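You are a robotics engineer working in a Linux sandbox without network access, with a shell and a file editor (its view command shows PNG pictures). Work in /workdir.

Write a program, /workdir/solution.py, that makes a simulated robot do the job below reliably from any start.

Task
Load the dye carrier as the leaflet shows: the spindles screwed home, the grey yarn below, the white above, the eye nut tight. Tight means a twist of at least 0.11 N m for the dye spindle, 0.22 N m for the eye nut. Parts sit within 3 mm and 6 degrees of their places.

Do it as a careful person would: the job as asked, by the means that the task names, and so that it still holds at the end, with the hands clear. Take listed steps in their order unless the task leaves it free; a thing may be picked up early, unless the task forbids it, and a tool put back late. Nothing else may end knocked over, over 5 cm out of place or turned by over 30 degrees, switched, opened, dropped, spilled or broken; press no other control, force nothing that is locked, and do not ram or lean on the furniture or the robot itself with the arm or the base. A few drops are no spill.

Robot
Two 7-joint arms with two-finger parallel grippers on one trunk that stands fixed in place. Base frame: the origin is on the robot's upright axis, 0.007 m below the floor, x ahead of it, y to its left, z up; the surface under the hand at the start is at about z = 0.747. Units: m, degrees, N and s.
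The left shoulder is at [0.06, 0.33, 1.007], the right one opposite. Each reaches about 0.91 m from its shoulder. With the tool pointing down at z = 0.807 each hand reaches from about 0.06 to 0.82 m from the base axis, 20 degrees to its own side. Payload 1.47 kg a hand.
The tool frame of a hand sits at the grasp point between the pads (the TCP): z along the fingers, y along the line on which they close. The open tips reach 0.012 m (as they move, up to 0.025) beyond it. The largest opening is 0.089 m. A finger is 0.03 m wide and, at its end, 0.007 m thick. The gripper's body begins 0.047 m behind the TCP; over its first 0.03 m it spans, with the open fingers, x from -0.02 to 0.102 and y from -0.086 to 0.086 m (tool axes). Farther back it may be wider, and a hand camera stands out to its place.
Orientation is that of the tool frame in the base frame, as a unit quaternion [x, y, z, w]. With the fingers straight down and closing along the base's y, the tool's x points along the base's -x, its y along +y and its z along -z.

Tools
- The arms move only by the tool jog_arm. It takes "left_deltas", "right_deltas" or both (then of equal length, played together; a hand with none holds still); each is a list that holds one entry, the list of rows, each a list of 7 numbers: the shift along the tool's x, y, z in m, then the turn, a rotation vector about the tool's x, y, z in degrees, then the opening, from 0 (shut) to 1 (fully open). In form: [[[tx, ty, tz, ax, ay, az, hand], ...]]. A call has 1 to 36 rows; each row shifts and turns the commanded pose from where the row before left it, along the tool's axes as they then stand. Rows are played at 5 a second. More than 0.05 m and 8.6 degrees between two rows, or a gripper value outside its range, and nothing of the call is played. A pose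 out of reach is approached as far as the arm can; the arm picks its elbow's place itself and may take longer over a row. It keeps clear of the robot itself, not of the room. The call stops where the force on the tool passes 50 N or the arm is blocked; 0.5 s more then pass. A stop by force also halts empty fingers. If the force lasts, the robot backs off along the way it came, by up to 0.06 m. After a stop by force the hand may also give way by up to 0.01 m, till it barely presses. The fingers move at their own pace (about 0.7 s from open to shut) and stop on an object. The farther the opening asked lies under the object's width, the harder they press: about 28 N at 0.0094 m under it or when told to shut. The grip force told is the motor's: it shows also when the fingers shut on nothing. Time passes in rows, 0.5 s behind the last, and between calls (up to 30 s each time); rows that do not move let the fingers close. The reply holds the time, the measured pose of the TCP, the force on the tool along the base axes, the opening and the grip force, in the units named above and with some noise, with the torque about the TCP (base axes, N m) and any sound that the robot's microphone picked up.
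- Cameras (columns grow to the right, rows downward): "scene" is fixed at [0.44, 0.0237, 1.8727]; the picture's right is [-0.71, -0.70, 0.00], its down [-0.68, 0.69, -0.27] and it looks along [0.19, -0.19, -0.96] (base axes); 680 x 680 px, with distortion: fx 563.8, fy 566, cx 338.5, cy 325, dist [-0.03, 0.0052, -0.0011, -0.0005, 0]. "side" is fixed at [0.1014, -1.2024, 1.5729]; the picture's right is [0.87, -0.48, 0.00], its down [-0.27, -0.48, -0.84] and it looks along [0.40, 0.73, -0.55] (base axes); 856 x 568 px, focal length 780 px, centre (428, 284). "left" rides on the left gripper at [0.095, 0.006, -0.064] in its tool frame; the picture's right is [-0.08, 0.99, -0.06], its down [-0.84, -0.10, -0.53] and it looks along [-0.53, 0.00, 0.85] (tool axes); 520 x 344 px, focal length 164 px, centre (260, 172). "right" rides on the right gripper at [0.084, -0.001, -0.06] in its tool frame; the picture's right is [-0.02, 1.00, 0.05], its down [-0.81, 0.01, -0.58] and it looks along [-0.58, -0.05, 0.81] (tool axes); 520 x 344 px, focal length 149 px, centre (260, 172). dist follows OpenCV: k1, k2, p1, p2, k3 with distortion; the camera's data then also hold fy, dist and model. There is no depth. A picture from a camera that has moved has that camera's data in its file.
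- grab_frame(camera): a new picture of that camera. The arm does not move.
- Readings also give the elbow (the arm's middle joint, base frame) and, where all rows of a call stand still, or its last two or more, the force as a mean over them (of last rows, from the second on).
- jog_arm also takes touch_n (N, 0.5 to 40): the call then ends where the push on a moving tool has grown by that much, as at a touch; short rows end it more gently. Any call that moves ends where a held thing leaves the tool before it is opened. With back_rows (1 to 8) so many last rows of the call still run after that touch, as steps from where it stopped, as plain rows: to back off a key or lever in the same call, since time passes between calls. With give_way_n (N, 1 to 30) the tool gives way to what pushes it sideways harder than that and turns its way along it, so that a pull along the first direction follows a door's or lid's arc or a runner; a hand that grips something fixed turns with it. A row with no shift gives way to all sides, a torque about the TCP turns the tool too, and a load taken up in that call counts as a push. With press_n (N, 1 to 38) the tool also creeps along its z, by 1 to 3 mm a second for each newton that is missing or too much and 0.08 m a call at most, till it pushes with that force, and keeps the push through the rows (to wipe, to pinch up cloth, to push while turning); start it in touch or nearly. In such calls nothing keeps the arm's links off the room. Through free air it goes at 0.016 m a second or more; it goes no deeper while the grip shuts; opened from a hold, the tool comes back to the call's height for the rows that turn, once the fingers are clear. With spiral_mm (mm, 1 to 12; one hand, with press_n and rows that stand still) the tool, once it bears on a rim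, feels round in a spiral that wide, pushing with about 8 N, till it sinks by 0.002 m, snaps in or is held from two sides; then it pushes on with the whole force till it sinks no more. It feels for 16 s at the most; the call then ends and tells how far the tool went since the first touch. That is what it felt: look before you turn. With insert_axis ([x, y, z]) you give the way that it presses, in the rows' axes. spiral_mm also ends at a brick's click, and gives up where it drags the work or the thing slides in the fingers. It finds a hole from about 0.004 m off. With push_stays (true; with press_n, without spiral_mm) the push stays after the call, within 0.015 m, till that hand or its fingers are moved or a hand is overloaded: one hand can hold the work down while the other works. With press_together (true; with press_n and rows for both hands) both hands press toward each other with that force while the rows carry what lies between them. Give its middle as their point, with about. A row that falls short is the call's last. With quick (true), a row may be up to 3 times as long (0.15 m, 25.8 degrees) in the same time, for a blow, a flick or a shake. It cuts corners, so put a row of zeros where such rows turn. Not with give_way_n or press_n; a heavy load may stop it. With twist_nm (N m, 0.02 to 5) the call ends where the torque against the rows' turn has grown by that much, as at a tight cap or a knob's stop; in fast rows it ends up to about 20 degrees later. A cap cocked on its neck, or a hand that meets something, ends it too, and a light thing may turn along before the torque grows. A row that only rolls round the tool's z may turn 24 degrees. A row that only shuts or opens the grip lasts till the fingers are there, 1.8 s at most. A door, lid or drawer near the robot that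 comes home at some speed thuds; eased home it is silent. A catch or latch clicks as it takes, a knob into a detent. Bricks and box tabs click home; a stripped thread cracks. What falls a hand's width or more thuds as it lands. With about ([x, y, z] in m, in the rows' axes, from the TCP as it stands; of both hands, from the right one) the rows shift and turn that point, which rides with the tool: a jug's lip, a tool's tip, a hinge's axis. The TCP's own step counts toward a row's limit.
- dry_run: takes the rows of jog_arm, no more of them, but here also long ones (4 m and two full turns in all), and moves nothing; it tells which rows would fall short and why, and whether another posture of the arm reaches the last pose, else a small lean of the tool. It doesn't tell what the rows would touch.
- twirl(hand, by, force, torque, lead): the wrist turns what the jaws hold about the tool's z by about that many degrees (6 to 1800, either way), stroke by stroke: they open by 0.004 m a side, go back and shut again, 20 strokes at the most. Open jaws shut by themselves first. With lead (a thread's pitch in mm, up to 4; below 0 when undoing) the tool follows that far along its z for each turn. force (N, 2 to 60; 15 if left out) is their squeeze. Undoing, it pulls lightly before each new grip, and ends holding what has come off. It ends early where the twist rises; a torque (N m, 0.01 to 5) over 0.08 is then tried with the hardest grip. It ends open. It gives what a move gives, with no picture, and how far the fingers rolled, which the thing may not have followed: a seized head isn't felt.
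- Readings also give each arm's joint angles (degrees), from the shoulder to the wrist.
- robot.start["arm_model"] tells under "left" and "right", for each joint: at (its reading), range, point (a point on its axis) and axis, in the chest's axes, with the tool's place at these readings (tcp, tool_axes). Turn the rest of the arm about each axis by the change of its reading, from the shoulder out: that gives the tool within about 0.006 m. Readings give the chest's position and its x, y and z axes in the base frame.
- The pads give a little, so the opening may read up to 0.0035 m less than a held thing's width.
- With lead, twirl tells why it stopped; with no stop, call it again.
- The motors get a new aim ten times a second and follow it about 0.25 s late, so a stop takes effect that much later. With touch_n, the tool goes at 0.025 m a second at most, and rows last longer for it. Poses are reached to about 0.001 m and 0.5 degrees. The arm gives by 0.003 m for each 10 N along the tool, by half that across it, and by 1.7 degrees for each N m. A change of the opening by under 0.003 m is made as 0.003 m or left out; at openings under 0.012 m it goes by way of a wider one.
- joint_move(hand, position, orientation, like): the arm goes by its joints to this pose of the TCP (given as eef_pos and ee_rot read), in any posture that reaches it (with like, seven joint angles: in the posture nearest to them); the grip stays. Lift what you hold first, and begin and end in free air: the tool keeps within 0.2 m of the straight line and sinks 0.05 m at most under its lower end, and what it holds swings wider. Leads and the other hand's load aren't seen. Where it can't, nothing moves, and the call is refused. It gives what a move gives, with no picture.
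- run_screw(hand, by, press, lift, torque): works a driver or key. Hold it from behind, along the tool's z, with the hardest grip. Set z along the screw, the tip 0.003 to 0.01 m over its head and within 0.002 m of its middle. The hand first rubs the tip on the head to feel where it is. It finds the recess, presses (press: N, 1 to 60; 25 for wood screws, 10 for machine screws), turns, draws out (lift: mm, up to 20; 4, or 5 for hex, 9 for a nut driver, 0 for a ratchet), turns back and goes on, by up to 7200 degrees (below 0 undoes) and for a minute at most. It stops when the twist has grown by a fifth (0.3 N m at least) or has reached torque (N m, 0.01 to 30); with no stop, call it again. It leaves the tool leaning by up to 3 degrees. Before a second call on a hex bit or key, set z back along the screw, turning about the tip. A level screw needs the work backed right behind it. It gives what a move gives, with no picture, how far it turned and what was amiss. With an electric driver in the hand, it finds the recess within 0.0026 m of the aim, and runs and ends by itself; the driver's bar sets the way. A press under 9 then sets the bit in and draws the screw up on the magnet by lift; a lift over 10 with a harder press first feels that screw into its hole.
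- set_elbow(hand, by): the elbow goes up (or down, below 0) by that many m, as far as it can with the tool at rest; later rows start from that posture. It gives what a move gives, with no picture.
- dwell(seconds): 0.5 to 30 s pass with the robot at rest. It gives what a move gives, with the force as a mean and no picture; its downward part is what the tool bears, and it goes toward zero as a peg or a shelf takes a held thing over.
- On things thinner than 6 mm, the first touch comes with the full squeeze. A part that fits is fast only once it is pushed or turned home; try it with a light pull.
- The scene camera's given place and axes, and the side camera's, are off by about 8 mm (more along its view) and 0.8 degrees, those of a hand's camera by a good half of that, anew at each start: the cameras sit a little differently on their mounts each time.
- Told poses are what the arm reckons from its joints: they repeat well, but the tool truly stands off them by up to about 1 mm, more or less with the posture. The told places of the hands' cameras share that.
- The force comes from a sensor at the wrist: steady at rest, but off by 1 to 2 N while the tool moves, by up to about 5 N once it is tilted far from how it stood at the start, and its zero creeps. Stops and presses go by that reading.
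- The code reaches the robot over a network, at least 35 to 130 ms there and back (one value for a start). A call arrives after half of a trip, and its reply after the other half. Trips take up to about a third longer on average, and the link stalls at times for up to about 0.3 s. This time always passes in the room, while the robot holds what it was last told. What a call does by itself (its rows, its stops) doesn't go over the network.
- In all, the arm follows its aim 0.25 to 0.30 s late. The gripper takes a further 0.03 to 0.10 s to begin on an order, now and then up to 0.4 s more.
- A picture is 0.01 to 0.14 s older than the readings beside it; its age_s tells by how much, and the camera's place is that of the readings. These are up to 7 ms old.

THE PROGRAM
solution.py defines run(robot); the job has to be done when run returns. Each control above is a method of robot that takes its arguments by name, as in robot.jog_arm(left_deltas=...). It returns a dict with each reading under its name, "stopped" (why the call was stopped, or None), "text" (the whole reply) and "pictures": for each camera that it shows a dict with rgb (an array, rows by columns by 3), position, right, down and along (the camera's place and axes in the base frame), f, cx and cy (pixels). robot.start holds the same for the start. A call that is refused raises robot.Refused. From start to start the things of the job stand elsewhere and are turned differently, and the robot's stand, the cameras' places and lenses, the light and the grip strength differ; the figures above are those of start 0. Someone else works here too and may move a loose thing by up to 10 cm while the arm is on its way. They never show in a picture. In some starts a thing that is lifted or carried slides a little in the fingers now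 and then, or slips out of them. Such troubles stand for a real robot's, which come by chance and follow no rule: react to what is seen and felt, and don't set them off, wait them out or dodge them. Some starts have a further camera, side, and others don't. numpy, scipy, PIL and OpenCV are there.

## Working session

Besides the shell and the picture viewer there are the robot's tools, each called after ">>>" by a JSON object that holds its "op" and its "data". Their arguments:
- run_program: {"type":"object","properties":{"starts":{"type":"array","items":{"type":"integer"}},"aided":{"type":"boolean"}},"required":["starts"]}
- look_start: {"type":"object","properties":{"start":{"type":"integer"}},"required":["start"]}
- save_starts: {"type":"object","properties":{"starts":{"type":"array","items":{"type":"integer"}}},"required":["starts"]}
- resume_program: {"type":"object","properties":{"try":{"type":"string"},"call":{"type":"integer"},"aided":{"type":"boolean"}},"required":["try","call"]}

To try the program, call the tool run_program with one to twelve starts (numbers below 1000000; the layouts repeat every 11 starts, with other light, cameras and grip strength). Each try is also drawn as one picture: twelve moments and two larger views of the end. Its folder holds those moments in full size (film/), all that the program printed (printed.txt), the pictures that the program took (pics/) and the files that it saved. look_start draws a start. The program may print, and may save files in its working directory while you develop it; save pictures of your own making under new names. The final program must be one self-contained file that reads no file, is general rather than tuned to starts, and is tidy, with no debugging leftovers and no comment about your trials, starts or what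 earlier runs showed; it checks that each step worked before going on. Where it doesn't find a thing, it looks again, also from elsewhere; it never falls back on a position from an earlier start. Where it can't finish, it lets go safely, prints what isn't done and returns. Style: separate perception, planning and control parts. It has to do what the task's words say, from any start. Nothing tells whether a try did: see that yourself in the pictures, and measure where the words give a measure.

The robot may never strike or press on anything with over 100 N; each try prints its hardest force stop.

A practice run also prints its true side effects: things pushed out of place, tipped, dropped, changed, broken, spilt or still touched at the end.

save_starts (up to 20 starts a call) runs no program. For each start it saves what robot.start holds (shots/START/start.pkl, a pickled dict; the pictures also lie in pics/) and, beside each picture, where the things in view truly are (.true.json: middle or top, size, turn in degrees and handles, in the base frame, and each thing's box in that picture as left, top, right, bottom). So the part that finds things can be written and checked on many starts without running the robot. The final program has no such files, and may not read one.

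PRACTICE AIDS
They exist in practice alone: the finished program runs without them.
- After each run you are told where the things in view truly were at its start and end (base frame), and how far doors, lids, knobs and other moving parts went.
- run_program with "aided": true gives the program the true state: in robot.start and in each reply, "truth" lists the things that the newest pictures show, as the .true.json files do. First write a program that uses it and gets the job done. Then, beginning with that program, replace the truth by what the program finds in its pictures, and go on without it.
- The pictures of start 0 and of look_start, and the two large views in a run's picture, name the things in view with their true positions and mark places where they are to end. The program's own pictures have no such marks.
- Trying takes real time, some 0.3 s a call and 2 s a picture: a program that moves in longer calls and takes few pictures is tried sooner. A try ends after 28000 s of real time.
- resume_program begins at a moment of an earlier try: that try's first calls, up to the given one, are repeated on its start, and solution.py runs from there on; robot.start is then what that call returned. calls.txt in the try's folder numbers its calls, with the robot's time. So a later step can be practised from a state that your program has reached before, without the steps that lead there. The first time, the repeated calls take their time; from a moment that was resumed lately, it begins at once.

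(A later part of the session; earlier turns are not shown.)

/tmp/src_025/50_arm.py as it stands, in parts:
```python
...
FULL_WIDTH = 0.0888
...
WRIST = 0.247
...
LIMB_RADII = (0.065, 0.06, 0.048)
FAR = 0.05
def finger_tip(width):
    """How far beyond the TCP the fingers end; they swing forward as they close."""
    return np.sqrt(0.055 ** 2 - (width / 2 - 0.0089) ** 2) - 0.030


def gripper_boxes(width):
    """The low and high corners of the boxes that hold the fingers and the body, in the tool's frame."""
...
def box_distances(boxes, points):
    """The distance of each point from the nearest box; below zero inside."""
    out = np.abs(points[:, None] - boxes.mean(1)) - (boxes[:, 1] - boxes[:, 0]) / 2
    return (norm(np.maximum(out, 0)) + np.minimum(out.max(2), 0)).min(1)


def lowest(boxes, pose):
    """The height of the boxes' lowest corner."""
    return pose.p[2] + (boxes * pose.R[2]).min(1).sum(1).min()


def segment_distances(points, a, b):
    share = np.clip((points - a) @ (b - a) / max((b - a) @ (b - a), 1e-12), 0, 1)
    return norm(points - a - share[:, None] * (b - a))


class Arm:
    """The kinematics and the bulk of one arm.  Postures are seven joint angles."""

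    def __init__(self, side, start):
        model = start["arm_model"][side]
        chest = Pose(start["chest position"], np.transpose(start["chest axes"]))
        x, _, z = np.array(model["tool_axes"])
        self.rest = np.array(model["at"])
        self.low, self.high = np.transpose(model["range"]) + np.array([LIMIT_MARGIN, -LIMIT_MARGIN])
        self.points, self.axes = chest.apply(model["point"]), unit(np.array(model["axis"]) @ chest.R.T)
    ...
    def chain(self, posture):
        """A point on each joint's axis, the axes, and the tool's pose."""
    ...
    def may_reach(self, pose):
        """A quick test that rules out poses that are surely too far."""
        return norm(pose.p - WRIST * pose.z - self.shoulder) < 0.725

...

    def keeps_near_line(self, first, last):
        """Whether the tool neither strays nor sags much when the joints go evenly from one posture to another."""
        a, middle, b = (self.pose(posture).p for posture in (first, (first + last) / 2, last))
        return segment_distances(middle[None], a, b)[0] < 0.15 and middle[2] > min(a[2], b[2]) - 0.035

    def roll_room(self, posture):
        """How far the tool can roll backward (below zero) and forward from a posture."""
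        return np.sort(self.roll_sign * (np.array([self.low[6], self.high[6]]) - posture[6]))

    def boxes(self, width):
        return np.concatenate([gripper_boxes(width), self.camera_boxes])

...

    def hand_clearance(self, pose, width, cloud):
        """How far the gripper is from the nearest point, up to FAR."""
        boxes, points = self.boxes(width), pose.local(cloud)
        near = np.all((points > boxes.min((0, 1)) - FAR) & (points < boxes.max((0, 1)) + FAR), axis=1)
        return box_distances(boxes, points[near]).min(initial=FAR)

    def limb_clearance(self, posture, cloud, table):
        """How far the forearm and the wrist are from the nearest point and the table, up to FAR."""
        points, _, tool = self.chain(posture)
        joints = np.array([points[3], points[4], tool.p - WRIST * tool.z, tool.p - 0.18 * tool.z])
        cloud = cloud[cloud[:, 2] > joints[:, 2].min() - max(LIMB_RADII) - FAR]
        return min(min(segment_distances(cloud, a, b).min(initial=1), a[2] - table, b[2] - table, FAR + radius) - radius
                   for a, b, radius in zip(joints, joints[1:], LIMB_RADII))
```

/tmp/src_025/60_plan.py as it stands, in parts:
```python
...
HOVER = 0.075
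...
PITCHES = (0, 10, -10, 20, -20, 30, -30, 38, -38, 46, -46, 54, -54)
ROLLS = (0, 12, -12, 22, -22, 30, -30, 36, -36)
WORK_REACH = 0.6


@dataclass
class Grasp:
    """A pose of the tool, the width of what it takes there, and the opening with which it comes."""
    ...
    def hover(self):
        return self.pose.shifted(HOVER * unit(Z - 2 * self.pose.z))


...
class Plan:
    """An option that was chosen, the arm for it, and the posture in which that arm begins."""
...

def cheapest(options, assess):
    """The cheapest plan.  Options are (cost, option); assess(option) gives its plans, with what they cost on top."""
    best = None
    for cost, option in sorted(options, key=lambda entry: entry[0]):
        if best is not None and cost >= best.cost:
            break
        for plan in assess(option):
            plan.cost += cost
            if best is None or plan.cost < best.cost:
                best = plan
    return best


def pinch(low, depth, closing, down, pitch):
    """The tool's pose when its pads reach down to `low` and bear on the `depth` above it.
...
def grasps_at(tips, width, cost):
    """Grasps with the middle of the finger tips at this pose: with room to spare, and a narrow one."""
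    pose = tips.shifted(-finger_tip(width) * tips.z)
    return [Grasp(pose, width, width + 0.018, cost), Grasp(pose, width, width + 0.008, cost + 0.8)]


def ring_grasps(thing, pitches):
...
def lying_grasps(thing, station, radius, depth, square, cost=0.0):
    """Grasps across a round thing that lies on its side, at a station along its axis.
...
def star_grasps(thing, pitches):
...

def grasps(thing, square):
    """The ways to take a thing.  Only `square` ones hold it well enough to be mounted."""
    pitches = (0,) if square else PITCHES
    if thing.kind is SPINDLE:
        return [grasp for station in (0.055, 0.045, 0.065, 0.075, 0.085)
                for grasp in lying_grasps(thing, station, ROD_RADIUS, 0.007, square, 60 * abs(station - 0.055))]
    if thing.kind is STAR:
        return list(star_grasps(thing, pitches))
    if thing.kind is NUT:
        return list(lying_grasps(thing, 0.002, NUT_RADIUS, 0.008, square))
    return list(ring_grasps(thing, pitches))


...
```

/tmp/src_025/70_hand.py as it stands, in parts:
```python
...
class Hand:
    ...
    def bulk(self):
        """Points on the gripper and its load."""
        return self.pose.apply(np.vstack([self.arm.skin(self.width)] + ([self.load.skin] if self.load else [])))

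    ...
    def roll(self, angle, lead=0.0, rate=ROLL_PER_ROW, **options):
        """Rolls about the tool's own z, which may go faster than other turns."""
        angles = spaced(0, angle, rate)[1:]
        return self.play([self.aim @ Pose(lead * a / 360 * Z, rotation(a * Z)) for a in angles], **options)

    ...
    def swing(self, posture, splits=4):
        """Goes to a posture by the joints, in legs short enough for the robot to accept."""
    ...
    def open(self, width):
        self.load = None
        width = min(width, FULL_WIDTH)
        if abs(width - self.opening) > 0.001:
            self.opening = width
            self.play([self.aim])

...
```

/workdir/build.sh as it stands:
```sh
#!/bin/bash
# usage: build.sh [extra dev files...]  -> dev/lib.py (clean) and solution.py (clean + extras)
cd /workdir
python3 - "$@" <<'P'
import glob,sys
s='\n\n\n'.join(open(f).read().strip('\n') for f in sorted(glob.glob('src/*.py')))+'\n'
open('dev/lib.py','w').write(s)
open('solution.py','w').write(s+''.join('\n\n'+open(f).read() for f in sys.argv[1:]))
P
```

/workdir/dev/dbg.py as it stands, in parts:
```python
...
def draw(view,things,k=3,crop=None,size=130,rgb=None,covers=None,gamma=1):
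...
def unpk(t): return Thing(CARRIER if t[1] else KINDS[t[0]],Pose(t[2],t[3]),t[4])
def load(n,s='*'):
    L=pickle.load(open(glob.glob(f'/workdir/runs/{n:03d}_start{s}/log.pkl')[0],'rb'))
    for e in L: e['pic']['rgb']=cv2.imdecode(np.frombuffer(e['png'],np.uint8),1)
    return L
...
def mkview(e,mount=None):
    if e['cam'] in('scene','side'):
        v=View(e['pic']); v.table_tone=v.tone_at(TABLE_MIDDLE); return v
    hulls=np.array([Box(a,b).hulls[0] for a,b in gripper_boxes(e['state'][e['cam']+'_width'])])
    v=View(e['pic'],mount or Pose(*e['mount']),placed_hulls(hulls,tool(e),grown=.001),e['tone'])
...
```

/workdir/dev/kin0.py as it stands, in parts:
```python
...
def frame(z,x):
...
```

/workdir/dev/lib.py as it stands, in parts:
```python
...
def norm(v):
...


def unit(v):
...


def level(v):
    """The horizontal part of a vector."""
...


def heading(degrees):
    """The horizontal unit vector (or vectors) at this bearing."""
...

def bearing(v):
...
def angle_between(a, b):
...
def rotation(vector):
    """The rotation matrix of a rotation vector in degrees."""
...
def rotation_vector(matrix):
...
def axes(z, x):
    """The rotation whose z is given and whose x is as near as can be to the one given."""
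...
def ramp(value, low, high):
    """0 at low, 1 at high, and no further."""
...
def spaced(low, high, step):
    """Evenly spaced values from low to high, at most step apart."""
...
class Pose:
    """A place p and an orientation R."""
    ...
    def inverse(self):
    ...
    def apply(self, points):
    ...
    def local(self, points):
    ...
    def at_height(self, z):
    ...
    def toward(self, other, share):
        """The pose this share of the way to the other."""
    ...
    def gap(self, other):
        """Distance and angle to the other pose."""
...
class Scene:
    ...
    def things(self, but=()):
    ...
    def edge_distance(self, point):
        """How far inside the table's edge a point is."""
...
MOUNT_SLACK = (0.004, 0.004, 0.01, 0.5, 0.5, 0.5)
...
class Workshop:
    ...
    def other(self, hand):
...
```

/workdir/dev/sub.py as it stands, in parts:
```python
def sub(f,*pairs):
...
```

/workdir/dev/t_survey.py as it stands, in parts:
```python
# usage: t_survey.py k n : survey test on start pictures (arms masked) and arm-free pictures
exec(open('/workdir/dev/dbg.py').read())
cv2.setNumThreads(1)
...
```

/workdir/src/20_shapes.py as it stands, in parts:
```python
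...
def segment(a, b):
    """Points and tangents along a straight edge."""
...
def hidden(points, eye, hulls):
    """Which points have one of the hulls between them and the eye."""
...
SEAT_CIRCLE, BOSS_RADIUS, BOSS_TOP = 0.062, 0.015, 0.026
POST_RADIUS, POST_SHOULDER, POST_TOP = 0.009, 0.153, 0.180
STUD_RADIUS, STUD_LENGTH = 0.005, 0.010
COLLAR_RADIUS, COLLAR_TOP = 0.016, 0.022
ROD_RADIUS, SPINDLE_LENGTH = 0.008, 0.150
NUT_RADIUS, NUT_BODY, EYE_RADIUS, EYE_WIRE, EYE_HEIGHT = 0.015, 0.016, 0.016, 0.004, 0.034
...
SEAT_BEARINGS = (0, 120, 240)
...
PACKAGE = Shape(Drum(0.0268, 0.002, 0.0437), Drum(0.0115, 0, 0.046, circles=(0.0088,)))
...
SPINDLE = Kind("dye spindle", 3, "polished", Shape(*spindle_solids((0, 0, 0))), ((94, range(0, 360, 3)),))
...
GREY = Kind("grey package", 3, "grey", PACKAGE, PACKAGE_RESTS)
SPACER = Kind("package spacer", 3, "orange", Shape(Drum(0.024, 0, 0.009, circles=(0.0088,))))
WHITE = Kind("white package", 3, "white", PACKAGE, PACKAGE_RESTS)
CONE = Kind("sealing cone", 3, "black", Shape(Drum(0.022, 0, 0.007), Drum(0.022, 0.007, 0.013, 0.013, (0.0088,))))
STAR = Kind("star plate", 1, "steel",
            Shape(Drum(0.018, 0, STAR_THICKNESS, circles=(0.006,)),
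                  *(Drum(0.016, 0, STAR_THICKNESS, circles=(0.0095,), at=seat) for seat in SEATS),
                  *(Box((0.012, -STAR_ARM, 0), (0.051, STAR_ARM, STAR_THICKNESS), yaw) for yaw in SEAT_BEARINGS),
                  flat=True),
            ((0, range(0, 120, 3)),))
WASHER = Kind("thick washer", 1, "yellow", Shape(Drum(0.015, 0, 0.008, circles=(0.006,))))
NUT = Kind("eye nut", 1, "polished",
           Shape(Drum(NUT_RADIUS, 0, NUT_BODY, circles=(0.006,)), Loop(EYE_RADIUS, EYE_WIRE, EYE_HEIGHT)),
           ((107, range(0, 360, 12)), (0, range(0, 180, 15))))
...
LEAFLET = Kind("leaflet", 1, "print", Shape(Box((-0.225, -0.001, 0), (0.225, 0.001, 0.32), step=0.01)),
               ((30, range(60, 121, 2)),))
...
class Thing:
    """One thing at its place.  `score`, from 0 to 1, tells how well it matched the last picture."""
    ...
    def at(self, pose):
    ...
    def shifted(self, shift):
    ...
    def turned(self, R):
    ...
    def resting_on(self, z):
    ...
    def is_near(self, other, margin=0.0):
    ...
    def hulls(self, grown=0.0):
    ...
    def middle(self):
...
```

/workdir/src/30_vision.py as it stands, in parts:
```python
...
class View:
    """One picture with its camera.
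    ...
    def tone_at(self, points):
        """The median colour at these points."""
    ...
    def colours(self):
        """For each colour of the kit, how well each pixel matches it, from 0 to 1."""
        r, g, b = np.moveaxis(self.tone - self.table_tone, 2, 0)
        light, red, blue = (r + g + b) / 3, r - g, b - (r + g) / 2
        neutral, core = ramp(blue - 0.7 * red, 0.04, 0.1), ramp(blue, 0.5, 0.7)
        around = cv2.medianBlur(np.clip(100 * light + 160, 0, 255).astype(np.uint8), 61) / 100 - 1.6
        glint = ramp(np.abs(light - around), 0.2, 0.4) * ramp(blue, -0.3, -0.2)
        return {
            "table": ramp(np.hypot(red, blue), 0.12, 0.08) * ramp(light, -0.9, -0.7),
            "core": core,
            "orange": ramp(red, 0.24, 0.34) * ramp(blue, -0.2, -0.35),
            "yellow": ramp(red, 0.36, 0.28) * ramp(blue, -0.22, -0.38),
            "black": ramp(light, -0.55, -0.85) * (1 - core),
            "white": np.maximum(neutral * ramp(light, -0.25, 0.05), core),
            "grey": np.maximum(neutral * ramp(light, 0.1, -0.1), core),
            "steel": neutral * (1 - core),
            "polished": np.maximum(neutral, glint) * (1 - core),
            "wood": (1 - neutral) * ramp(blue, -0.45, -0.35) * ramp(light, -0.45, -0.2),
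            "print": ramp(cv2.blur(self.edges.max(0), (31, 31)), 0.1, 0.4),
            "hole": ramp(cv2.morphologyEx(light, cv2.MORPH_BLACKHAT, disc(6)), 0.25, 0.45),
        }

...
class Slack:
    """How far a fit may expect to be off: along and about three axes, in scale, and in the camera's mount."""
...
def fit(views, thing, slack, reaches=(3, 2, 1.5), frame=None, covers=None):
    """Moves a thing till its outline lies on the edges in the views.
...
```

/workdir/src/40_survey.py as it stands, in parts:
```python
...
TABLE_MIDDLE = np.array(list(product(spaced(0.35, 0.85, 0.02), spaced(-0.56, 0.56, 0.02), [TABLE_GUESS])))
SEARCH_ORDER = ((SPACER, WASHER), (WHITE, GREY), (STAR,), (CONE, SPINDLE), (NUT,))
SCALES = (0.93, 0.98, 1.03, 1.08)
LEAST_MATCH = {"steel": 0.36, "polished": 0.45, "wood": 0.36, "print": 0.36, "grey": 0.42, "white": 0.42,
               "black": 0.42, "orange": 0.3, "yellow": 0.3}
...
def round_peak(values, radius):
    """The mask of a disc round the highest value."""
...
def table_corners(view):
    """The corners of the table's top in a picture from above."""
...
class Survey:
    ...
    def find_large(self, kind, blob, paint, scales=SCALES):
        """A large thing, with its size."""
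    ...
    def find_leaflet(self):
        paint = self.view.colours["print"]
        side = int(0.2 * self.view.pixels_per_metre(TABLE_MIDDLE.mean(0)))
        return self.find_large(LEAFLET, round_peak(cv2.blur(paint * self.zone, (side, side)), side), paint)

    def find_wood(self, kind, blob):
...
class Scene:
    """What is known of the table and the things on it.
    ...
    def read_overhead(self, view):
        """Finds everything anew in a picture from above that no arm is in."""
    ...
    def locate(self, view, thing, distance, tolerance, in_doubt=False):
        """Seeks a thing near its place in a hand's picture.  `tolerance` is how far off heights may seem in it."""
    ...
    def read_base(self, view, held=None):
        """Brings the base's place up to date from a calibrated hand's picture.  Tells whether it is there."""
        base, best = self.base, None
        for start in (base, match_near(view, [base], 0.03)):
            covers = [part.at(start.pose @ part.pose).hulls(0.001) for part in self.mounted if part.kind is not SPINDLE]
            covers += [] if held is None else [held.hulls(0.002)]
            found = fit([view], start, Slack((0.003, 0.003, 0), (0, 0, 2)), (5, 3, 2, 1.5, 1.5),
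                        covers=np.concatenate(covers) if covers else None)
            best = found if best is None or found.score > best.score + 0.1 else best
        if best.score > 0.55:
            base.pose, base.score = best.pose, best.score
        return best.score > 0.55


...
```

```bash
cd /workdir && python3 - <<'P'
import sys; sys.path.insert(0,'dev')
from sub import sub
sub('src/50_arm.py',
('''class Arm:
''','''def tube(a, b, radius):
    """Points on a round limb between two points."""
    ball = radius * unit([way for way in product((-1, 0, 1), repeat=3) if any(way)])
    return np.vstack([a + along * unit(b - a) + ball for along in spaced(0, norm(b - a), 0.03)])


class Arm:
'''),
('''    def hand_clearance(''','''    def joints(self, posture):
        """The elbow, the two joints of the wrist and the root of the gripper."""
        points, _, tool = self.chain(posture)
        return np.array([points[3], points[4], tool.p - WRIST * tool.z, tool.p - 0.18 * tool.z])

    def limbs(self, posture):
        """Points on the arm from the shoulder to the wrist."""
        joints = [self.shoulder, *self.joints(posture)]
        return np.vstack(list(map(tube, joints, joints[1:], (max(LIMB_RADII), *LIMB_RADII))))

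    def hand_clearance('''),
('''        points, _, tool = self.chain(posture)
        joints = np.array([points[3], points[4], tool.p - WRIST * tool.z, tool.p - 0.18 * tool.z])
        cloud''','''        joints = self.joints(posture)
        cloud'''))
s=open('src/60_plan.py').read()
a=s.index('def grasps(thing, square)')
s=s[:a]+'''def top_grip(thing):
    """How far above a standing thing's foot the finger tips take it, and its width there."""
    if thing.kind is SPINDLE:
        return thing.height - 0.04, 2 * ROD_RADIUS * thing.scale
    if thing.kind is NUT:
        return NUT_BODY * thing.scale + 0.005, 2 * EYE_WIRE * thing.scale
    return max(thing.height - 0.018, 0), 2 * thing.radius


def top_grasps(thing, yaws):
    """Grasps along a thing's axis, with the camera toward these bearings of the thing."""
    tips, width = top_grip(thing)
    return [Grasp(thing.pose @ Pose((tips + finger_tip(width)) * Z, axes(-Z, heading(yaw))), width, width + 0.02, 0)
            for yaw in yaws]


def grasps(thing, square):
    """The ways to take a thing.  Only `square` ones hold it so that it can be mounted, or passed on upright."""
    pitches = (0,) if square else PITCHES
    if thing.kind is SPINDLE:
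        return [grasp for station in (0.055, 0.045, 0.065, 0.075, 0.085)
                for grasp in lying_grasps(thing, station, ROD_RADIUS, 0.007, square, 60 * abs(station - 0.055))]
    if thing.kind is STAR:
        return star_grasps(thing, pitches)
    if thing.kind is NUT:
        return top_grasps(thing, (0, 180)) if thing.stands else lying_grasps(thing, 0.002, NUT_RADIUS, 0.008, square)
    if thing.stands:
        return ring_grasps(thing, pitches)
    if thing.kind is CONE:
        return ring_grasps(thing, (46, 54) if square else PITCHES)
    return lying_grasps(thing, PACKAGE.height / 2, PACKAGE.radius, 0.01, square)


def resting_axis(thing, leaning):
    """The direction of a thing's z in its nearest way of lying.  If it has no lean, it tips toward `leaning`."""
    z = thing.pose.z
    tilt = np.radians(min([tilt for tilt, _ in thing.kind.rests], key=lambda tilt: abs(tilt - angle_between(z, Z))))
    return np.cos(tilt) * Z + np.sin(tilt) * unit(level(leaning if abs(z[2]) > 0.97 else z))


def crowding(clearance):
    """The cost of coming this close to something."""
    return 2.5 * ramp(clearance, 0.009, 0.001)


@dataclass
class Planner:
    """Chooses grasps, places and ways through the scene as it is known, but for the things that it is `ignoring`."""
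    scene: Scene
    arms: list
    ignoring: tuple = ()

    @cached_property
    def stand(self):
        """Points on the arms' columns and on the pole between them."""
        pole = np.mean([arm.shoulder for arm in self.arms], axis=0)
        columns = [tube(arm.shoulder - 0.27 * Z, arm.shoulder, 0.07) for arm in self.arms]
        return np.vstack([tube(pole - 0.27 * Z, pole + 0.6 * Z, 0.025), *columns])

    def cloud(self, *but):
        return np.vstack([self.stand] + [thing.skin for thing in self.scene.things([*but, *self.ignoring])])

    @property
    def workers(self):
        """The arms that reach all of the base."""
        return [arm for arm in self.arms if norm(level(self.scene.base.pose.p - arm.shoulder)) < WORK_REACH + 0.02]

    def takers(self, thing):
        """The arms that may fetch a part: a worker if it stands, else the one that can pass it on to a worker."""
        workers = self.workers or self.arms
        return workers if thing.stands else [self.arms[1 - self.arms.index(arm)] for arm in workers]

    def blockers(self, planning, point, staying):
        """As few loose parts near a point as have to go for planning(planner) to give a plan."""
        near = [thing for thing in self.scene.loose if thing not in staying and norm(thing.middle - point) < 0.3]
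        near.sort(key=lambda thing: -norm(thing.middle - point))
        if not near or planning(replace(self, ignoring=near)) is None:
            return []
        for thing in list(near):
            fewer = [other for other in near if other is not thing]
            if fewer and planning(replace(self, ignoring=fewer)) is not None:
                near = fewer
        return near

    def reach(self, arm, poses, cloud):
        """The postures in which an arm passes through these poses with its limbs clear, or None."""
        posture = arm.posture(poses[0]) if all(map(arm.may_reach, poses)) else None
        postures = None if posture is None else arm.follow(posture, poses)
        if postures is None or min(posture[3] for posture in postures) < LEAST_ELBOW:
            return None
        clear = min(arm.limb_clearance(posture, cloud, self.scene.table) for posture in postures[::-3])
        return postures if clear > 0.01 else None

    def is_covered(self, thing):
        """Whether another loose part lies over a thing."""
        over = [other.skin for other in self.scene.loose if other not in self.ignoring
                and other.is_near(thing) and other.middle[2] > thing.middle[2] + 0.004]
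        return any(hidden(skin, thing.middle - 10 * Z, thing.hulls(-0.001)).any() for skin in over)

    def grasp(self, thing, arms, square, near=None):
        """The best way for one of the arms to take a thing; if the arm is `near` it in a posture, one from there."""
        if self.is_covered(thing):
            return None
        cloud, own, table = self.cloud(thing), thing.skin, self.scene.table
        cloud = cloud[norm(cloud - thing.middle) < 0.45]
        here = None if near is None else arms[0].pose(near)

        def assess(grasp):
            way = [grasp.hover, grasp.pose, grasp.pose.shifted(0.015 * Z)]
            able = [arm for arm in arms
                    if arm.may_reach(grasp.pose) and lowest(arm.camera_boxes, grasp.pose) > table + 0.008]
            if not able or min(lowest(gripper_boxes(gap), grasp.pose) for gap in (grasp.width, grasp.opening)) < table:
                return
            if box_distances(gripper_boxes(grasp.width), grasp.pose.local(own)).min() < -0.0015:
                return
            for arm in able:
                clear = min(arm.hand_clearance(grasp.pose, grasp.width, cloud),
                            *(arm.hand_clearance(grasp.pose.toward(grasp.hover, share), grasp.opening, cloud)
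                              for share in (0, 0.2, 0.5, 1)))
                postures = self.reach(arm, way, cloud) if clear > 0.001 else None
                if postures is not None:
                    strain = abs(postures[0][6]) / 400 + norm(level(grasp.pose.p - arm.shoulder)) / 2
                    yield Plan(grasp, arm, postures[0], crowding(clear) + strain * (near is None))

        return cheapest([(grasp.cost + (here.gap(grasp.pose)[1] / 60 if here else 0), grasp)
                         for grasp in grasps(thing, square)], assess)

    def placing(self, arm, load, width, targets, lift, near, cloud, suits=lambda target: True):
        """The best of the target poses (cost, pose) for a held thing, to be reached from `lift` above."""
        def assess(target):
            pose = target @ load.pose.inverse()
            above = pose.shifted(lift * Z)
            if not arm.may_reach(above) or lowest(arm.boxes(width + 0.006), pose) < self.scene.table - 0.002:
                return
            clear = min(arm.hand_clearance(pose.toward(above, share), width + 0.012, cloud) for share in (0, 0.5, 1))
            postures = self.reach(arm, [above, pose], cloud) if clear > 0.002 else None
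            if postures is not None and suits(target):
                strain = np.abs(postures[0] - near).max() / 300 + ramp(abs(postures[0][6]), 130, 170)
                yield Plan(target, arm, postures[0], crowding(clear / 2) + strain)

        return cheapest(targets, assess, patience=len(targets) if len(targets) < 50 else 6)

    def wound_back(self, arm, load, targets):
        """The targets, at a cost that is the lower the more room the wrist has to turn a thread in from there."""
        postures = [(arm.posture(target @ load.pose.inverse()), target) for _, target in targets]
        return [(-arm.roll_room(posture)[1] / 15, target) for posture, target in postures if posture is not None]

    def free_places(self, radius, arms, keep_clear=()):
        """Places (cost, point) on the table with room for a thing of this radius, which all these arms reach well.

        `keep_clear` lists strips that have to stay free, each by its two ends and half its width.
        """
        scene, base = self.scene, self.scene.base
        places = np.array(list(product(spaced(0.3, 0.7, 0.02), spaced(-0.56, 0.56, 0.02), [scene.table])))
        room = cKDTree(self.cloud()[:, :2]).query(places[:, :2])[0]
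        for a, b, half_width in [(base.pose.p, base.pose.p, base.radius + 0.02), *keep_clear]:
            room = np.minimum(room, segment_distances(level(places), level(a), level(b)) - half_width)
        inside = np.array([scene.edge_distance(place) for place in places])
        reach = np.array([norm(level(places - arm.shoulder)) for arm in arms])
        good = (room > radius + 0.012) & (inside > radius + 0.05) & (reach.max(0) < 0.64) & (reach.min(0) > 0.33)
        cost = 3 * ramp(room - radius, 0.06, 0.012) + ramp(inside - radius, 0.15, 0.05)
        cost += ramp(norm(places - base.pose.p), 0.3, 0.15)
        return list(zip(cost[good], places[good]))

    def setting_down(self, arm, posture, load, width, keep_clear, share):
        """Where to lay a held thing so that it can be fetched, tipped by this share of the way to how it would lie."""
        tool, table = arm.pose(posture), self.scene.table
        tool = tool.turned(swing(tool.z, -Z))
        held = load.at(tool @ load.pose)
        tip = rotation_vector(swing(held.pose.z, resting_axis(held, -tool.x)))
        takers = self.takers(held.turned(rotation(tip)))
        held = held.turned(rotation(share * tip)).resting_on(table)
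        radius = norm(level(held.skin - held.middle)).max()
        places = self.free_places(radius, [arm] if arm in takers else [arm, *takers], keep_clear)
        places = sorted(((cost + 2 * norm(level(place - held.middle)), place) for cost, place in places),
                        key=lambda entry: entry[0])
        targets = []
        for (cost, place), turn in product(places[:120], (0, 25, -25, 50, -50, 90, -90, 135, -135, 180)):
            follow = bearing(place - arm.shoulder) - bearing(held.middle - arm.shoulder)
            laid = held.turned(rotation((follow + turn) * Z)).shifted(level(place - held.middle))
            targets.append((cost + abs(turn) / 100, laid.pose))

        def suits(target):
            return share < 1 or self.grasp(load.at(target), takers, True) is not None

        return self.placing(arm, load, width, targets, HOVER, posture, self.cloud(), suits)

    def base_way(self):
        """The corners of a way on which to slide the base to where the arms can work on it, and the parts on it."""
        scene, start = self.scene, self.scene.base.pose.p
        others = [*scene.loose, *scene.fixtures.values()]
        feet = [cv2.convexHull(thing.skin[:, :2].astype(np.float32))[:, 0] @ np.eye(2, 3) for thing in others]
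        feet = [np.vstack([segment(a, b)[0][::3] for a, b in zip(foot, np.roll(foot, 1, 0))]) for foot in feet]
        owner, points = np.repeat(np.arange(len(feet)), list(map(len, feet))), np.vstack(feet) + scene.table * Z
        allowed = np.minimum(scene.base.radius + 0.012, norm(points - start) - 0.001)
        fixed = points[owner >= len(scene.loose)]

        def way_cost(way):
            met = np.any([segment_distances(points, a, b) < allowed for a, b in zip(way, way[1:])], axis=0)
            blockers = [others[k] for k in np.unique(owner[met])]
            idle = sum(norm(level(way[-1] - arm.shoulder)) > WORK_REACH for arm in self.arms)
            cost = (0, 4, 100)[idle] + 4 * norm(np.diff(way, axis=0)).sum() + 0.3 * len(way)
            cost += ramp(norm(fixed - way[-1]).min(initial=1), 0.24, 0.12)
            return cost + sum(1 if thing in scene.loose else 50 for thing in blockers), way, blockers

        goals = [np.array([x, y, scene.table]) for x, y in product(spaced(0.44, 0.62, 0.02), spaced(-0.2, 0.2, 0.02))]
        goals = [goal for goal in goals if scene.edge_distance(goal) > scene.base.radius + 0.04]
        corners = [start + 0.09 * heading(yaw) for yaw in range(120, 241, 30)]
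        ways = [[start, goal] for goal in [start, *goals]] + [[start, *rest] for rest in product(corners, goals)]
        return min(map(way_cost, ways), key=lambda entry: entry[0])[1:]

    def sliding(self, goal):
        """A low grip on the post with which an arm can slide the base to the goal, pushing with a pad's face."""
        base, width = self.scene.base, 2 * POST_RADIUS * self.scene.scale
        shift, cloud, own = level(goal - base.pose.p), self.cloud(base), base.skin
        options = []
        for height, lean, askew in product((0.07, 0.09, 0.11), (50, 62), (0, 20, -20, 40, -40)):
            for side, camera in product((90, -90), (1, -1)):
                z = np.sin(np.radians(lean)) * heading(bearing(shift) + side + askew) - np.cos(np.radians(lean)) * Z
                pose = Pose(base.pose.p + height * Z - 0.004 * z, axes(z, camera * Z))
                options.append((20 * height + abs(askew) / 30, Grasp(pose, width, width + 0.035, 0)))

        def assess(grasp):
            for arm in self.arms:
                clear = min(arm.hand_clearance(grasp.pose, grasp.opening, own),
                            arm.hand_clearance(grasp.hover, grasp.opening, np.vstack([own, cloud])),
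                            *(arm.hand_clearance(grasp.pose.shifted(share * shift), grasp.opening, cloud)
                              for share in spaced(0, 1, 0.2)))
                way = [grasp.hover, grasp.pose, grasp.pose.shifted(shift), grasp.hover.shifted(shift)]
                postures = self.reach(arm, way, cloud) if clear > 0.008 else None
                if postures is not None:
                    yield Plan(grasp, arm, postures[0], crowding(clear / 2) + np.ptp(postures, axis=0).max() / 100)

        return cheapest(options, assess)

    def passing(self, giver, posture, load, width, taker):
        """Where one arm can hold its load upright, low over the table and off the base, for the other to take it.

        The plan's option is the giver's posture and the taker's grasp in the thing's frame.
        """
        scene, cloud, grip, options = self.scene, self.cloud(), load.pose.inverse(), []
        across = 0 if load.kind is NUT else bearing(grip.y)
        holds = top_grasps(load.at(Pose()), (across, across + 180))
        for x, y, height in product((0.4, 0.46, 0.52), (-0.16, 0.04, 0.12, 0.2), (0.2, 0.26, 0.34)):
            place = np.array([x, y * taker.outward, scene.table + height])
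            cost = 5 * height + 2 * ramp(norm(level(place - scene.base.middle)), 0.2, 0.1)
            cost += 2 * ramp(scene.edge_distance(place), 0.2, 0.1)
            for aside, hold in product((90, 70, 50), holds):
                R = rotation((-giver.outward * aside - bearing(grip.z)) * Z)
                options.append((cost + (90 - aside) / 100, (Pose(place - grip.p[2] * Z, R), hold)))
        skin = giver.skin(min(width + 0.012, FULL_WIDTH))
        skin = skin[norm(skin) > 0.04]

        def assess(option):
            thing, hold = option
            give, take = thing @ grip, thing @ hold.pose
            back = give.shifted(-0.06 * give.z)
            clear = min(*(giver.hand_clearance(pose, width, cloud) for pose in (give, back)),
                        taker.hand_clearance(take, hold.opening, cloud), norm(cloud - thing.p).min(),
                        lowest(giver.boxes(width), back) - scene.table)
            if clear < 0.035 or taker.hand_clearance(take, hold.opening, give.apply(skin)) < 0.004:
                return
            giving = self.reach(giver, [give, back], cloud)
            if giving is None or giving[0][3] > 150 or giver.limb_clearance(giving[-1], cloud, scene.table) < 0.03:
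                return
            taking = self.reach(taker, [take.shifted(0.05 * Z), take], np.vstack([cloud, giver.limbs(giving[0])]))
            if taking is not None:
                strain = np.abs(giving[0] - posture).max() / 400 + ramp(taking[0][3], 70, 30)
                yield Plan((giving[0], hold), taker, taking[0], strain + 2 * max(take.x @ give.z, 0))

        return cheapest(options, assess)

    def tightening(self, spindle, arc):
        """A slanting grip on a standing spindle's collar, from which an arm can turn it clockwise through this arc."""
        collar, width = spindle.point((STUD_LENGTH + COLLAR_TOP) / 2 * Z), 2 * COLLAR_RADIUS * spindle.scale
        cloud = self.cloud()
        cloud = cloud[(norm(cloud - collar) > 0.03) & (norm(cloud - collar) < 0.55)]
        options = [(cost, grasps_at(pinch(collar - 0.004 * Z, 0.01, heading(yaw), -Z, pitch), width, 0)[0])
                   for yaw in range(0, 360, 6) for pitch, cost in ((-46, 0), (-54, 0.2), (70, 0.6))]

        def assess(grasp):
            sweep = [grasp.pose.turned(rotation(-angle * Z), collar) for angle in spaced(0, arc, 10)]
            way = [grasp.hover, *sweep]
            for arm in self.workers:
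                if not arm.may_reach(grasp.hover) or lowest(arm.boxes(width), grasp.pose) < self.scene.table + 0.004:
                    continue
                clear = min(arm.hand_clearance(pose, grasp.opening, cloud)
                            for pose in [grasp.pose.toward(grasp.hover, 0.5), *way])
                postures = self.reach(arm, way, cloud) if clear > 0.002 else None
                if postures is not None:
                    strain = np.ptp(postures, axis=0).max() / 60 + ramp(postures[0][3], 125, 160)
                    yield Plan(grasp, arm, postures[0], crowding(clear) + strain + 2 * ramp(abs(postures[0][2]), 20, 60))

        return cheapest(options, assess)

    def viewing(self, arm, point, lean, yaw, distance):
        """A posture in which the open hand points at a point from this far, its camera toward the bearing `yaw`."""
        cloud = self.cloud()
        R = rotation(lean * np.cross(unit(level(point - arm.shoulder)), Z)) @ axes(-Z, heading(yaw))
        pose = Pose(point - R @ (0.03, 0, distance), R)
        postures = self.reach(arm, [pose], cloud) if arm.hand_clearance(pose, FULL_WIDTH, cloud) > 0.025 else None
        return None if postures is None else postures[0]

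    def lookouts(self, near):
        """Arms and postures whose cameras see all of the table between them, those `near` a point first."""
        base = self.scene.base
        points = [base.pose.p + 0.1 * heading(bearing(base.pose.x) + yaw + 60) for yaw in SEAT_BEARINGS]
        points += [np.array([x, y, self.scene.table]) for x, y in product((0.45, 0.75), (-0.5, -0.2, 0.2, 0.5))]
        for point in sorted(points, key=lambda point: norm(level(point - near))):
            arm = min(self.arms, key=lambda arm: norm(point - arm.shoulder))
            yaws = bearing(point - base.pose.p), bearing(point - arm.shoulder)
            postures = (self.viewing(arm, point, lean, yaw, 0.23) for yaw, lean in product(yaws, (0, 25)))
            posture = next((posture for posture in postures if posture is not None), None)
            if posture is not None:
                yield arm, posture

    def route(self, arm, start, goal, width, load, other_arm):
        """The postures through which an arm can swing from one posture to another, clear of everything, or None.

        A load is carried low for as much of the way as it can be.
        """
        table = self.scene.table
        cloud = np.vstack([self.cloud(), other_arm])
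        tree = cKDTree(cloud)

        def clearance(posture):
            pose = arm.pose(posture)
            clear = min(arm.hand_clearance(pose, width, cloud), arm.limb_clearance(posture, cloud, table),
                        lowest(arm.boxes(width), pose) - table)
            if load is None:
                return clear
            skin = pose.apply(load.skin[::5])
            return min(clear, tree.query(skin, distance_upper_bound=FAR)[0].min(), skin[:, 2].min() - table)

        def is_clear(a, b):
            first, last = clearance(a) if a is start else FAR, clearance(b) if b is goal else FAR
            span = max(np.abs(b - a).max(), 1)
            return all(clearance(a + (b - a) * done / span)
                       >= min(0.03, 0.7 * first + 0.001 * done, 0.7 * last + 0.001 * (span - done))
                       for done in spaced(0, span, 3)[1:-1 if b is goal else None])

        def raised(posture, height):
            return arm.at_height(posture, max(height, arm.pose(posture).p[2]))

        def lowered(posture):
            tool = arm.pose(posture)
            foot = min(load.at(tool @ load.pose).foot, lowest(arm.boxes(width), tool))
            return arm.at_height(posture, tool.p[2] - foot + table + CARRYING_HEIGHT)

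        def ways():
            span = norm(level(arm.pose(goal).p - arm.pose(start).p))
            for rest in (0.08, 0.14, 0.2, 0.26) if load is not None else ():
                if span > rest + 0.06:
                    low = lowered(goal + (start - goal) * rest / span)
                    up = raised(low, arm.pose(goal).p[2])
                    yield from ([low, goal], [low, up, goal], [lowered(start), low, up, goal])
            yield [goal]
            for height in table + np.array([0.18, 0.28, 0.4]):
                up, over = raised(start, height), raised(goal, height)
                yield from ([up, goal], [over, goal], [up, over, goal])
            for out, back in np.random.default_rng(0).normal(0, 12, (60, 2, 7)):
                yield [*np.clip([start + out, goal + back], arm.low, arm.high), goal]

        return next((way for way in ways() if all(map(is_clear, [start, *way], way))), None)
'''
open('src/60_plan.py','w').write(s)
sub('src/60_plan.py',('WORK_REACH = 0.6\n','WORK_REACH = 0.6\nLEAST_ELBOW = 28\nCARRYING_HEIGHT = 0.09\n'),
('''def cheapest(options, assess):
    """The cheapest plan.  Options are (cost, option); assess(option) gives its plans, with what they cost on top."""
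    best = None
    for cost, option in sorted(options, key=lambda entry: entry[0]):
        if best is not None and cost >= best.cost:
            break
        for plan in assess(option):
            plan.cost += cost
''','''def cheapest(options, assess, patience=np.inf):
    """The cheapest plan, or the cheapest of the first so many that are found.

    Options are (cost, option); assess(option) gives its plans, with what they cost on top.
    """
    best = None
    for cost, option in sorted(options, key=lambda entry: entry[0]):
        if best is not None and (cost >= best.cost or patience <= 0):
            break
        for plan in assess(option):
            plan.cost += cost
            patience -= 1
'''))
sub('src/50_arm.py',('''    def keeps_near_line(''','''    def at_height(self, posture, height):
        """A posture like this one with the tool at another height, drawn toward the shoulder where need be."""
        pose = self.pose(posture).at_height(height)
        inward = unit(level(self.shoulder - pose.p))
        for pull in spaced(0, 0.2, 0.04):
            postures = self.follow(posture, [pose.shifted(pull * inward)])
            if postures is not None and postures[-1][3] > 35:
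                return postures[-1]
        return posture

    def keeps_near_line('''))
sub('src/70_hand.py',('''        """Points on the gripper and its load."""
        return self.pose.apply(np.vstack([self.arm.skin(self.width)] + ([self.load.skin] if self.load else [])))''',
'''        """Points on the arm, the gripper and its load."""
        held = [self.held.skin] if self.load else []
        return np.vstack([self.arm.limbs(self.posture), self.pose.apply(self.arm.skin(self.width)), *held])'''))
P
sleep 420; cat /tmp/a0 /tmp/a1 | grep -E "[A-Z]{3}" | cut -c1-200; cat /tmp/a0 /tmp/a1 | wc -l
```

```text
r8 10s sp 0.63/0.48 nut 0.79/0.43   MISS:sealing cone(0.60,0.09)
s12 12s sp 0.56/0.40 nut 0.54/0.49   FALSE:cone(0.74,-0.20)0.43
s22 10s sp 0.53/0.30 nut 0.00/0.34   FALSE:nut(0.73,0.10)0.47
s24 12s sp 0.46/0.30 nut 0.72/0.33   TURN:spindle171/0.46
s30 11s sp 0.68/0.46 nut 0.81/0.41   MISS:sealing cone(0.60,0.09)
s32 13s sp 0.65/0.38 nut 0.51/0.39   FALSE:cone(0.63,-0.51)0.59
s34 14s sp 0.55/0.32 nut 0.52/0.37   FALSE:cone(0.73,-0.19)0.43
s42 10s sp 0.70/0.43 nut 0.82/0.54   FALSE:spindle(0.66,0.06)0.46
s48 NO BASE
s54 12s sp 0.64/0.46 nut 0.49/0.49   FALSE:cone(0.65,-0.47)0.58
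s64 14s sp 0.48/0.36 nut 0.75/0.45   TURN:spindle172/0.48
s66 12s sp 0.63/0.32 nut 0.59/0.39   FALSE:cone(0.50,-0.57)0.58
s70 11s sp 0.00/0.38 nut 0.80/0.47   FALSE:spindle(1.05,0.18)0.56
s74 11s sp 0.52/0.42 nut 0.53/0.37   FALSE:cone(0.78,-0.33)0.50
s76 11s sp 0.47/0.39 nut 0.75/0.41   TURN:spindle168/0.47
s15 NO BASE
s21 11s sp 0.46/0.40 nut 0.77/0.54   TURN:spindle168/0.46
s27 11s sp 0.73/0.36 nut 0.00/0.51   FALSE:nut(0.36,0.03)0.55
s33 10s sp 0.60/0.31 nut 0.00/0.45   FALSE:spindle(1.06,0.08)0.46
s41 10s sp 0.63/0.47 nut 0.77/0.51   MISS:sealing cone(0.60,0.09)
s43 12s sp 0.71/0.56 nut 0.00/0.55   FALSE:nut(0.73,0.07)0.59
s51 9s sp 0.58/0.45 nut 0.00/0.44   TURN:spindle170/0.58
s55 14s sp 0.68/0.64 nut 0.00/0.66  NOLEAF FALSE:nut(0.97,0.03)0.65
s59 9s sp 0.00/0.44 nut 0.00/0.43   FALSE:nut(0.89,0.23)0.47
s61 11s sp 0.66/0.44 nut 0.72/0.49   TURN:spindle172/0.66
s63 12s sp 0.54/0.41 nut 0.76/0.44   MISS:sealing cone(0.60,0.09)
s65 12s sp 0.48/0.38 nut 0.52/0.39   TURN:spindle170/0.48 FALSE:cone(0.66,-0.50)0.47
s67 9s sp 0.65/0.34 nut 0.75/0.36   FALSE:spindle(1.16,0.37)0.45
s71 11s sp 0.62/0.37 nut 0.50/0.37   FALSE:cone(0.42,-0.12)0.48
s75 9s sp 0.62/0.31 nut 0.00/0.46   FALSE:nut(0.48,0.42)0.46
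s77 10s sp 0.46/0.29 nut 0.65/0.45   TURN:spindle172/0.46
80
```

```bash
cd /workdir && sed -i 's/(STAR,), (CONE, SPINDLE), (NUT,))/(STAR,), (CONE, SPINDLE, NUT))/' src/40_survey.py && ./build.sh && python3 - <<'P'
exec(open('dev/dbg.py').read())
ims=[]
for s in (55,61,15):
    S=pickle.load(open(f'shots/{s}/start.pkl','rb')); v=View(S['pictures']['scene']); v.table_tone=v.tone_at(TABLE_MIDDLE)
    sc=Scene(); sc.read_overhead(v)
    im=draw(v,sc.things(),k=1); im[...,2]=np.maximum(im[...,2],200*v.colours['print']) if s==55 else im[...,2]
    cv2.polylines(im,[table_corners(v)],True,(255,255,0),1); ims.append(cv2.resize(im,(520,520)))
cv2.imwrite('v/a.png',np.hstack(ims)[...,::-1])
R=[]
for f in glob.glob('shots/*/pics/*scene*.true.json'):
    T=json.load(open(f)); T=T if isinstance(T,list) else T.get('things',T); d={t['name']:np.array(t['size']) for t in T}; s=d['carrier base'][0]/.19
    R.append([d[k][[0,2]]/s for k in sorted(d)])
print(sorted(d)); print(np.mean(R,0).T,np.std(R,0).T)
P
```

```text
['carrier base', 'dye spindle', 'grey trial package', 'package spacer', 'sealing cone', 'star plate', 'thick washer', 'white trial package']
[[0.19   0.033  0.0541 0.0481 0.0441 0.1396 0.03   0.0541]
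 [0.1804 0.1504 0.0461 0.009  0.0129 0.0051 0.0082 0.0461]] [[0.     0.0003 0.0003 0.0003 0.0003 0.0004 0.0003 0.0003]
 [0.0003 0.0003 0.0003 0.0004 0.0003 0.0002 0.0003 0.0003]]
```

View /workdir/v/a.png

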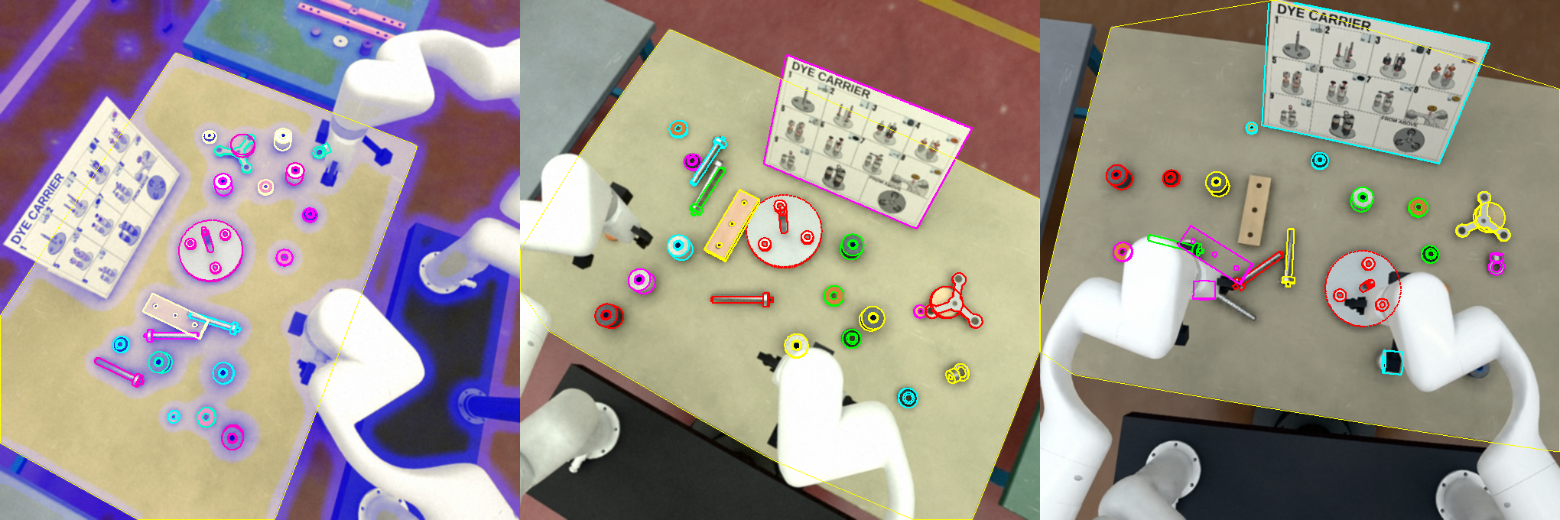

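```bash
cd /workdir && python3 - <<'P'
import sys; sys.path.insert(0,'dev')
from sub import sub
sub('src/40_survey.py',('''        return self.find_large(LEAFLET, round_peak(cv2.blur(paint * self.zone, (side, side)), side), paint)
''','''        density = cv2.blur(paint * self.zone, (side, side))
        for _ in range(3):
            peak = round_peak(density, side)
            leaflet = self.find_large(LEAFLET, peak, paint)
            if leaflet is not None:
                return leaflet
            density[peak > 0] = 0
        return None
'''),('"print": 0.36','"print": 0.55'))
sub('src/30_vision.py',('(31, 31)), 0.1, 0.4)','(51, 51)), 0.1, 0.55)'))
sub('src/20_shapes.py',('0.009, 0.153, 0.180','0.009, 0.153, 0.1804'))
P
./build.sh; cat > /tmp/cal.py <<'P'
exec(open('/workdir/dev/dbg.py').read())
cv2.setNumThreads(1)
for s in map(int,sys.argv[1:]):
    L=load(25,s); T=[t for t in L[0]['truth'] if 'base' in t['name']][0]; st=T['size'][0]/.19
    for side in('left','right'):
        C=[e for e in L if e['cam']==side and 'calibrate' in e['tag']][-5:]
        P=[e for e in L if e['cam']==side and 'pick' in e['tag'] and e['n']>C[-1]['n']]
        for mode in('free','fix'):
            views=[mkview(e,Pose()) for e in C]; sc=Scene(); sc.table=C[0]['table']; sc.base=unpk(C[0]['things'][0])
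            f=sc.locate(views[0],sc.base,.03,.05); f=fit(views,f,Slack((.01,.01,0),(0,0,5),.02,MOUNT_SLACK),(9,7,5,3,2,1.5,1.5))
            if mode=='fix': f=fit(views,replace(f,scale=st),Slack((.01,.01,0),(0,0,5),0,MOUNT_SLACK),(5,3,2,1.5,1.5))
            sc.base=f; E=[]
            for e in P:
                v=mkview(e,views[0].mount)
                for t in e['truth']:
                    k=[k for k in(GREY,WHITE,SPACER,CONE,WASHER) if k.name.replace(' package',' trial package')==t['name']]
                    if k and norm(level(t['centre']-tool(e).p))<.03:
                        th=Thing(k[0],Pose(level(t['centre'])+sc.table*Z),st); a=sc.locate(v,th,.01,.03); b=sc.locate(v,th,.01,-1)
                        if a: E.append([*((a.middle-t['centre'])@tool(e).R)[:2],b.foot-sc.table])
            E=np.array(E)*1000
            if len(E): print(s,side,mode,f'ds={100*(f.scale/st-1):.1f}% sc={f.score:.2f} base',np.round((f.middle-T['centre'])[2:]*1000,1),'mount',np.round(views[0].mount.p*1000,1),'n',len(E),'mean',E.mean(0).round(1),'sd',E.std(0).round(1))
P
export OMP_NUM_THREADS=1 OPENBLAS_NUM_THREADS=1; python3 /tmp/cal.py 3 5 > /tmp/a0 & python3 /tmp/cal.py 6 9 > /tmp/a1; wait; cat /tmp/a0 /tmp/a1
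```

```text
3 left free ds=-0.7% sc=0.97 base [-0.6] mount [-1.2  4.8 -7.8] n 12 mean [ 0.8  0.2 -3.9] sd [0.3 0.4 1.7]
3 left fix ds=0.0% sc=0.97 base [0.] mount [-1.4  5.6 -9.8] n 12 mean [ 0.2  0.3 -1.9] sd [0.3 0.4 1.7]
3 right free ds=0.1% sc=0.95 base [0.1] mount [  1.1   1.2 -12.9] n 7 mean [-0.3 -1.4  0.4] sd [0.2 0.3 1.1]
3 right fix ds=0.0% sc=0.95 base [0.] mount [  1.3   1.  -12.6] n 7 mean [-0.1 -1.5  0.1] sd [0.2 0.3 1.1]
5 left free ds=-1.4% sc=0.98 base [-0.7] mount [-1.4  5.7  0.1] n 10 mean [ 0.8  0.3 -4. ] sd [0.3 0.4 1.2]
5 left fix ds=0.0% sc=0.98 base [0.6] mount [-1.7  7.5 -4.2] n 10 mean [-0.8  0.2  0.3] sd [0.4 0.4 1.1]
5 right free ds=-0.6% sc=0.96 base [0.] mount [ 3.4  1.1 -9.5] n 6 mean [ 0.1 -0.2 -2.8] sd [0.4 0.3 1.6]
5 right fix ds=0.0% sc=0.96 base [0.6] mount [  3.4   1.7 -11.3] n 6 mean [-0.6 -0.3 -1.2] sd [0.4 0.3 1.8]
6 left free ds=-0.3% sc=0.93 base [-0.4] mount [ 0.8 -5.4 -2.7] n 7 mean [ 0.7 -0.1 -2.5] sd [0.5 0.3 0.9]
6 left fix ds=0.0% sc=0.93 base [-0.1] mount [ 0.8 -5.1 -3.6] n 7 mean [ 0.4 -0.1 -1.6] sd [0.5 0.3 0.9]
6 right free ds=-0.1% sc=0.96 base [-0.2] mount [-2.5 -2.6  5.6] n 8 mean [ 0.2 -0.5 -1.4] sd [0.6 0.4 1.6]
6 right fix ds=0.0% sc=0.96 base [-0.1] mount [-2.4 -2.6  5.4] n 8 mean [ 0.1 -0.6 -1.1] sd [0.6 0.4 1.7]
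9 left free ds=-1.2% sc=0.95 base [-0.9] mount [ 3.2 -3.  -9.3] n 5 mean [ 1.2 -0.5 -4.4] sd [0.3 0.3 0.6]
9 left fix ds=0.0% sc=0.95 base [0.2] mount [  3.2  -1.9 -12.9] n 5 mean [-0.1 -0.5 -0.9] sd [0.3 0.3 0.5]
9 right free ds=-1.1% sc=0.97 base [-0.7] mount [-2.9  1.3 -7.6] n 7 mean [ 0.8  0.2 -3.9] sd [0.3 0.2 0.4]
9 right fix ds=0.0% sc=0.97 base [0.2] mount [ -3.1   2.6 -10.7] n 7 mean [-0.3  0.2 -0.6] sd [0.3 0.2 0.4]
```

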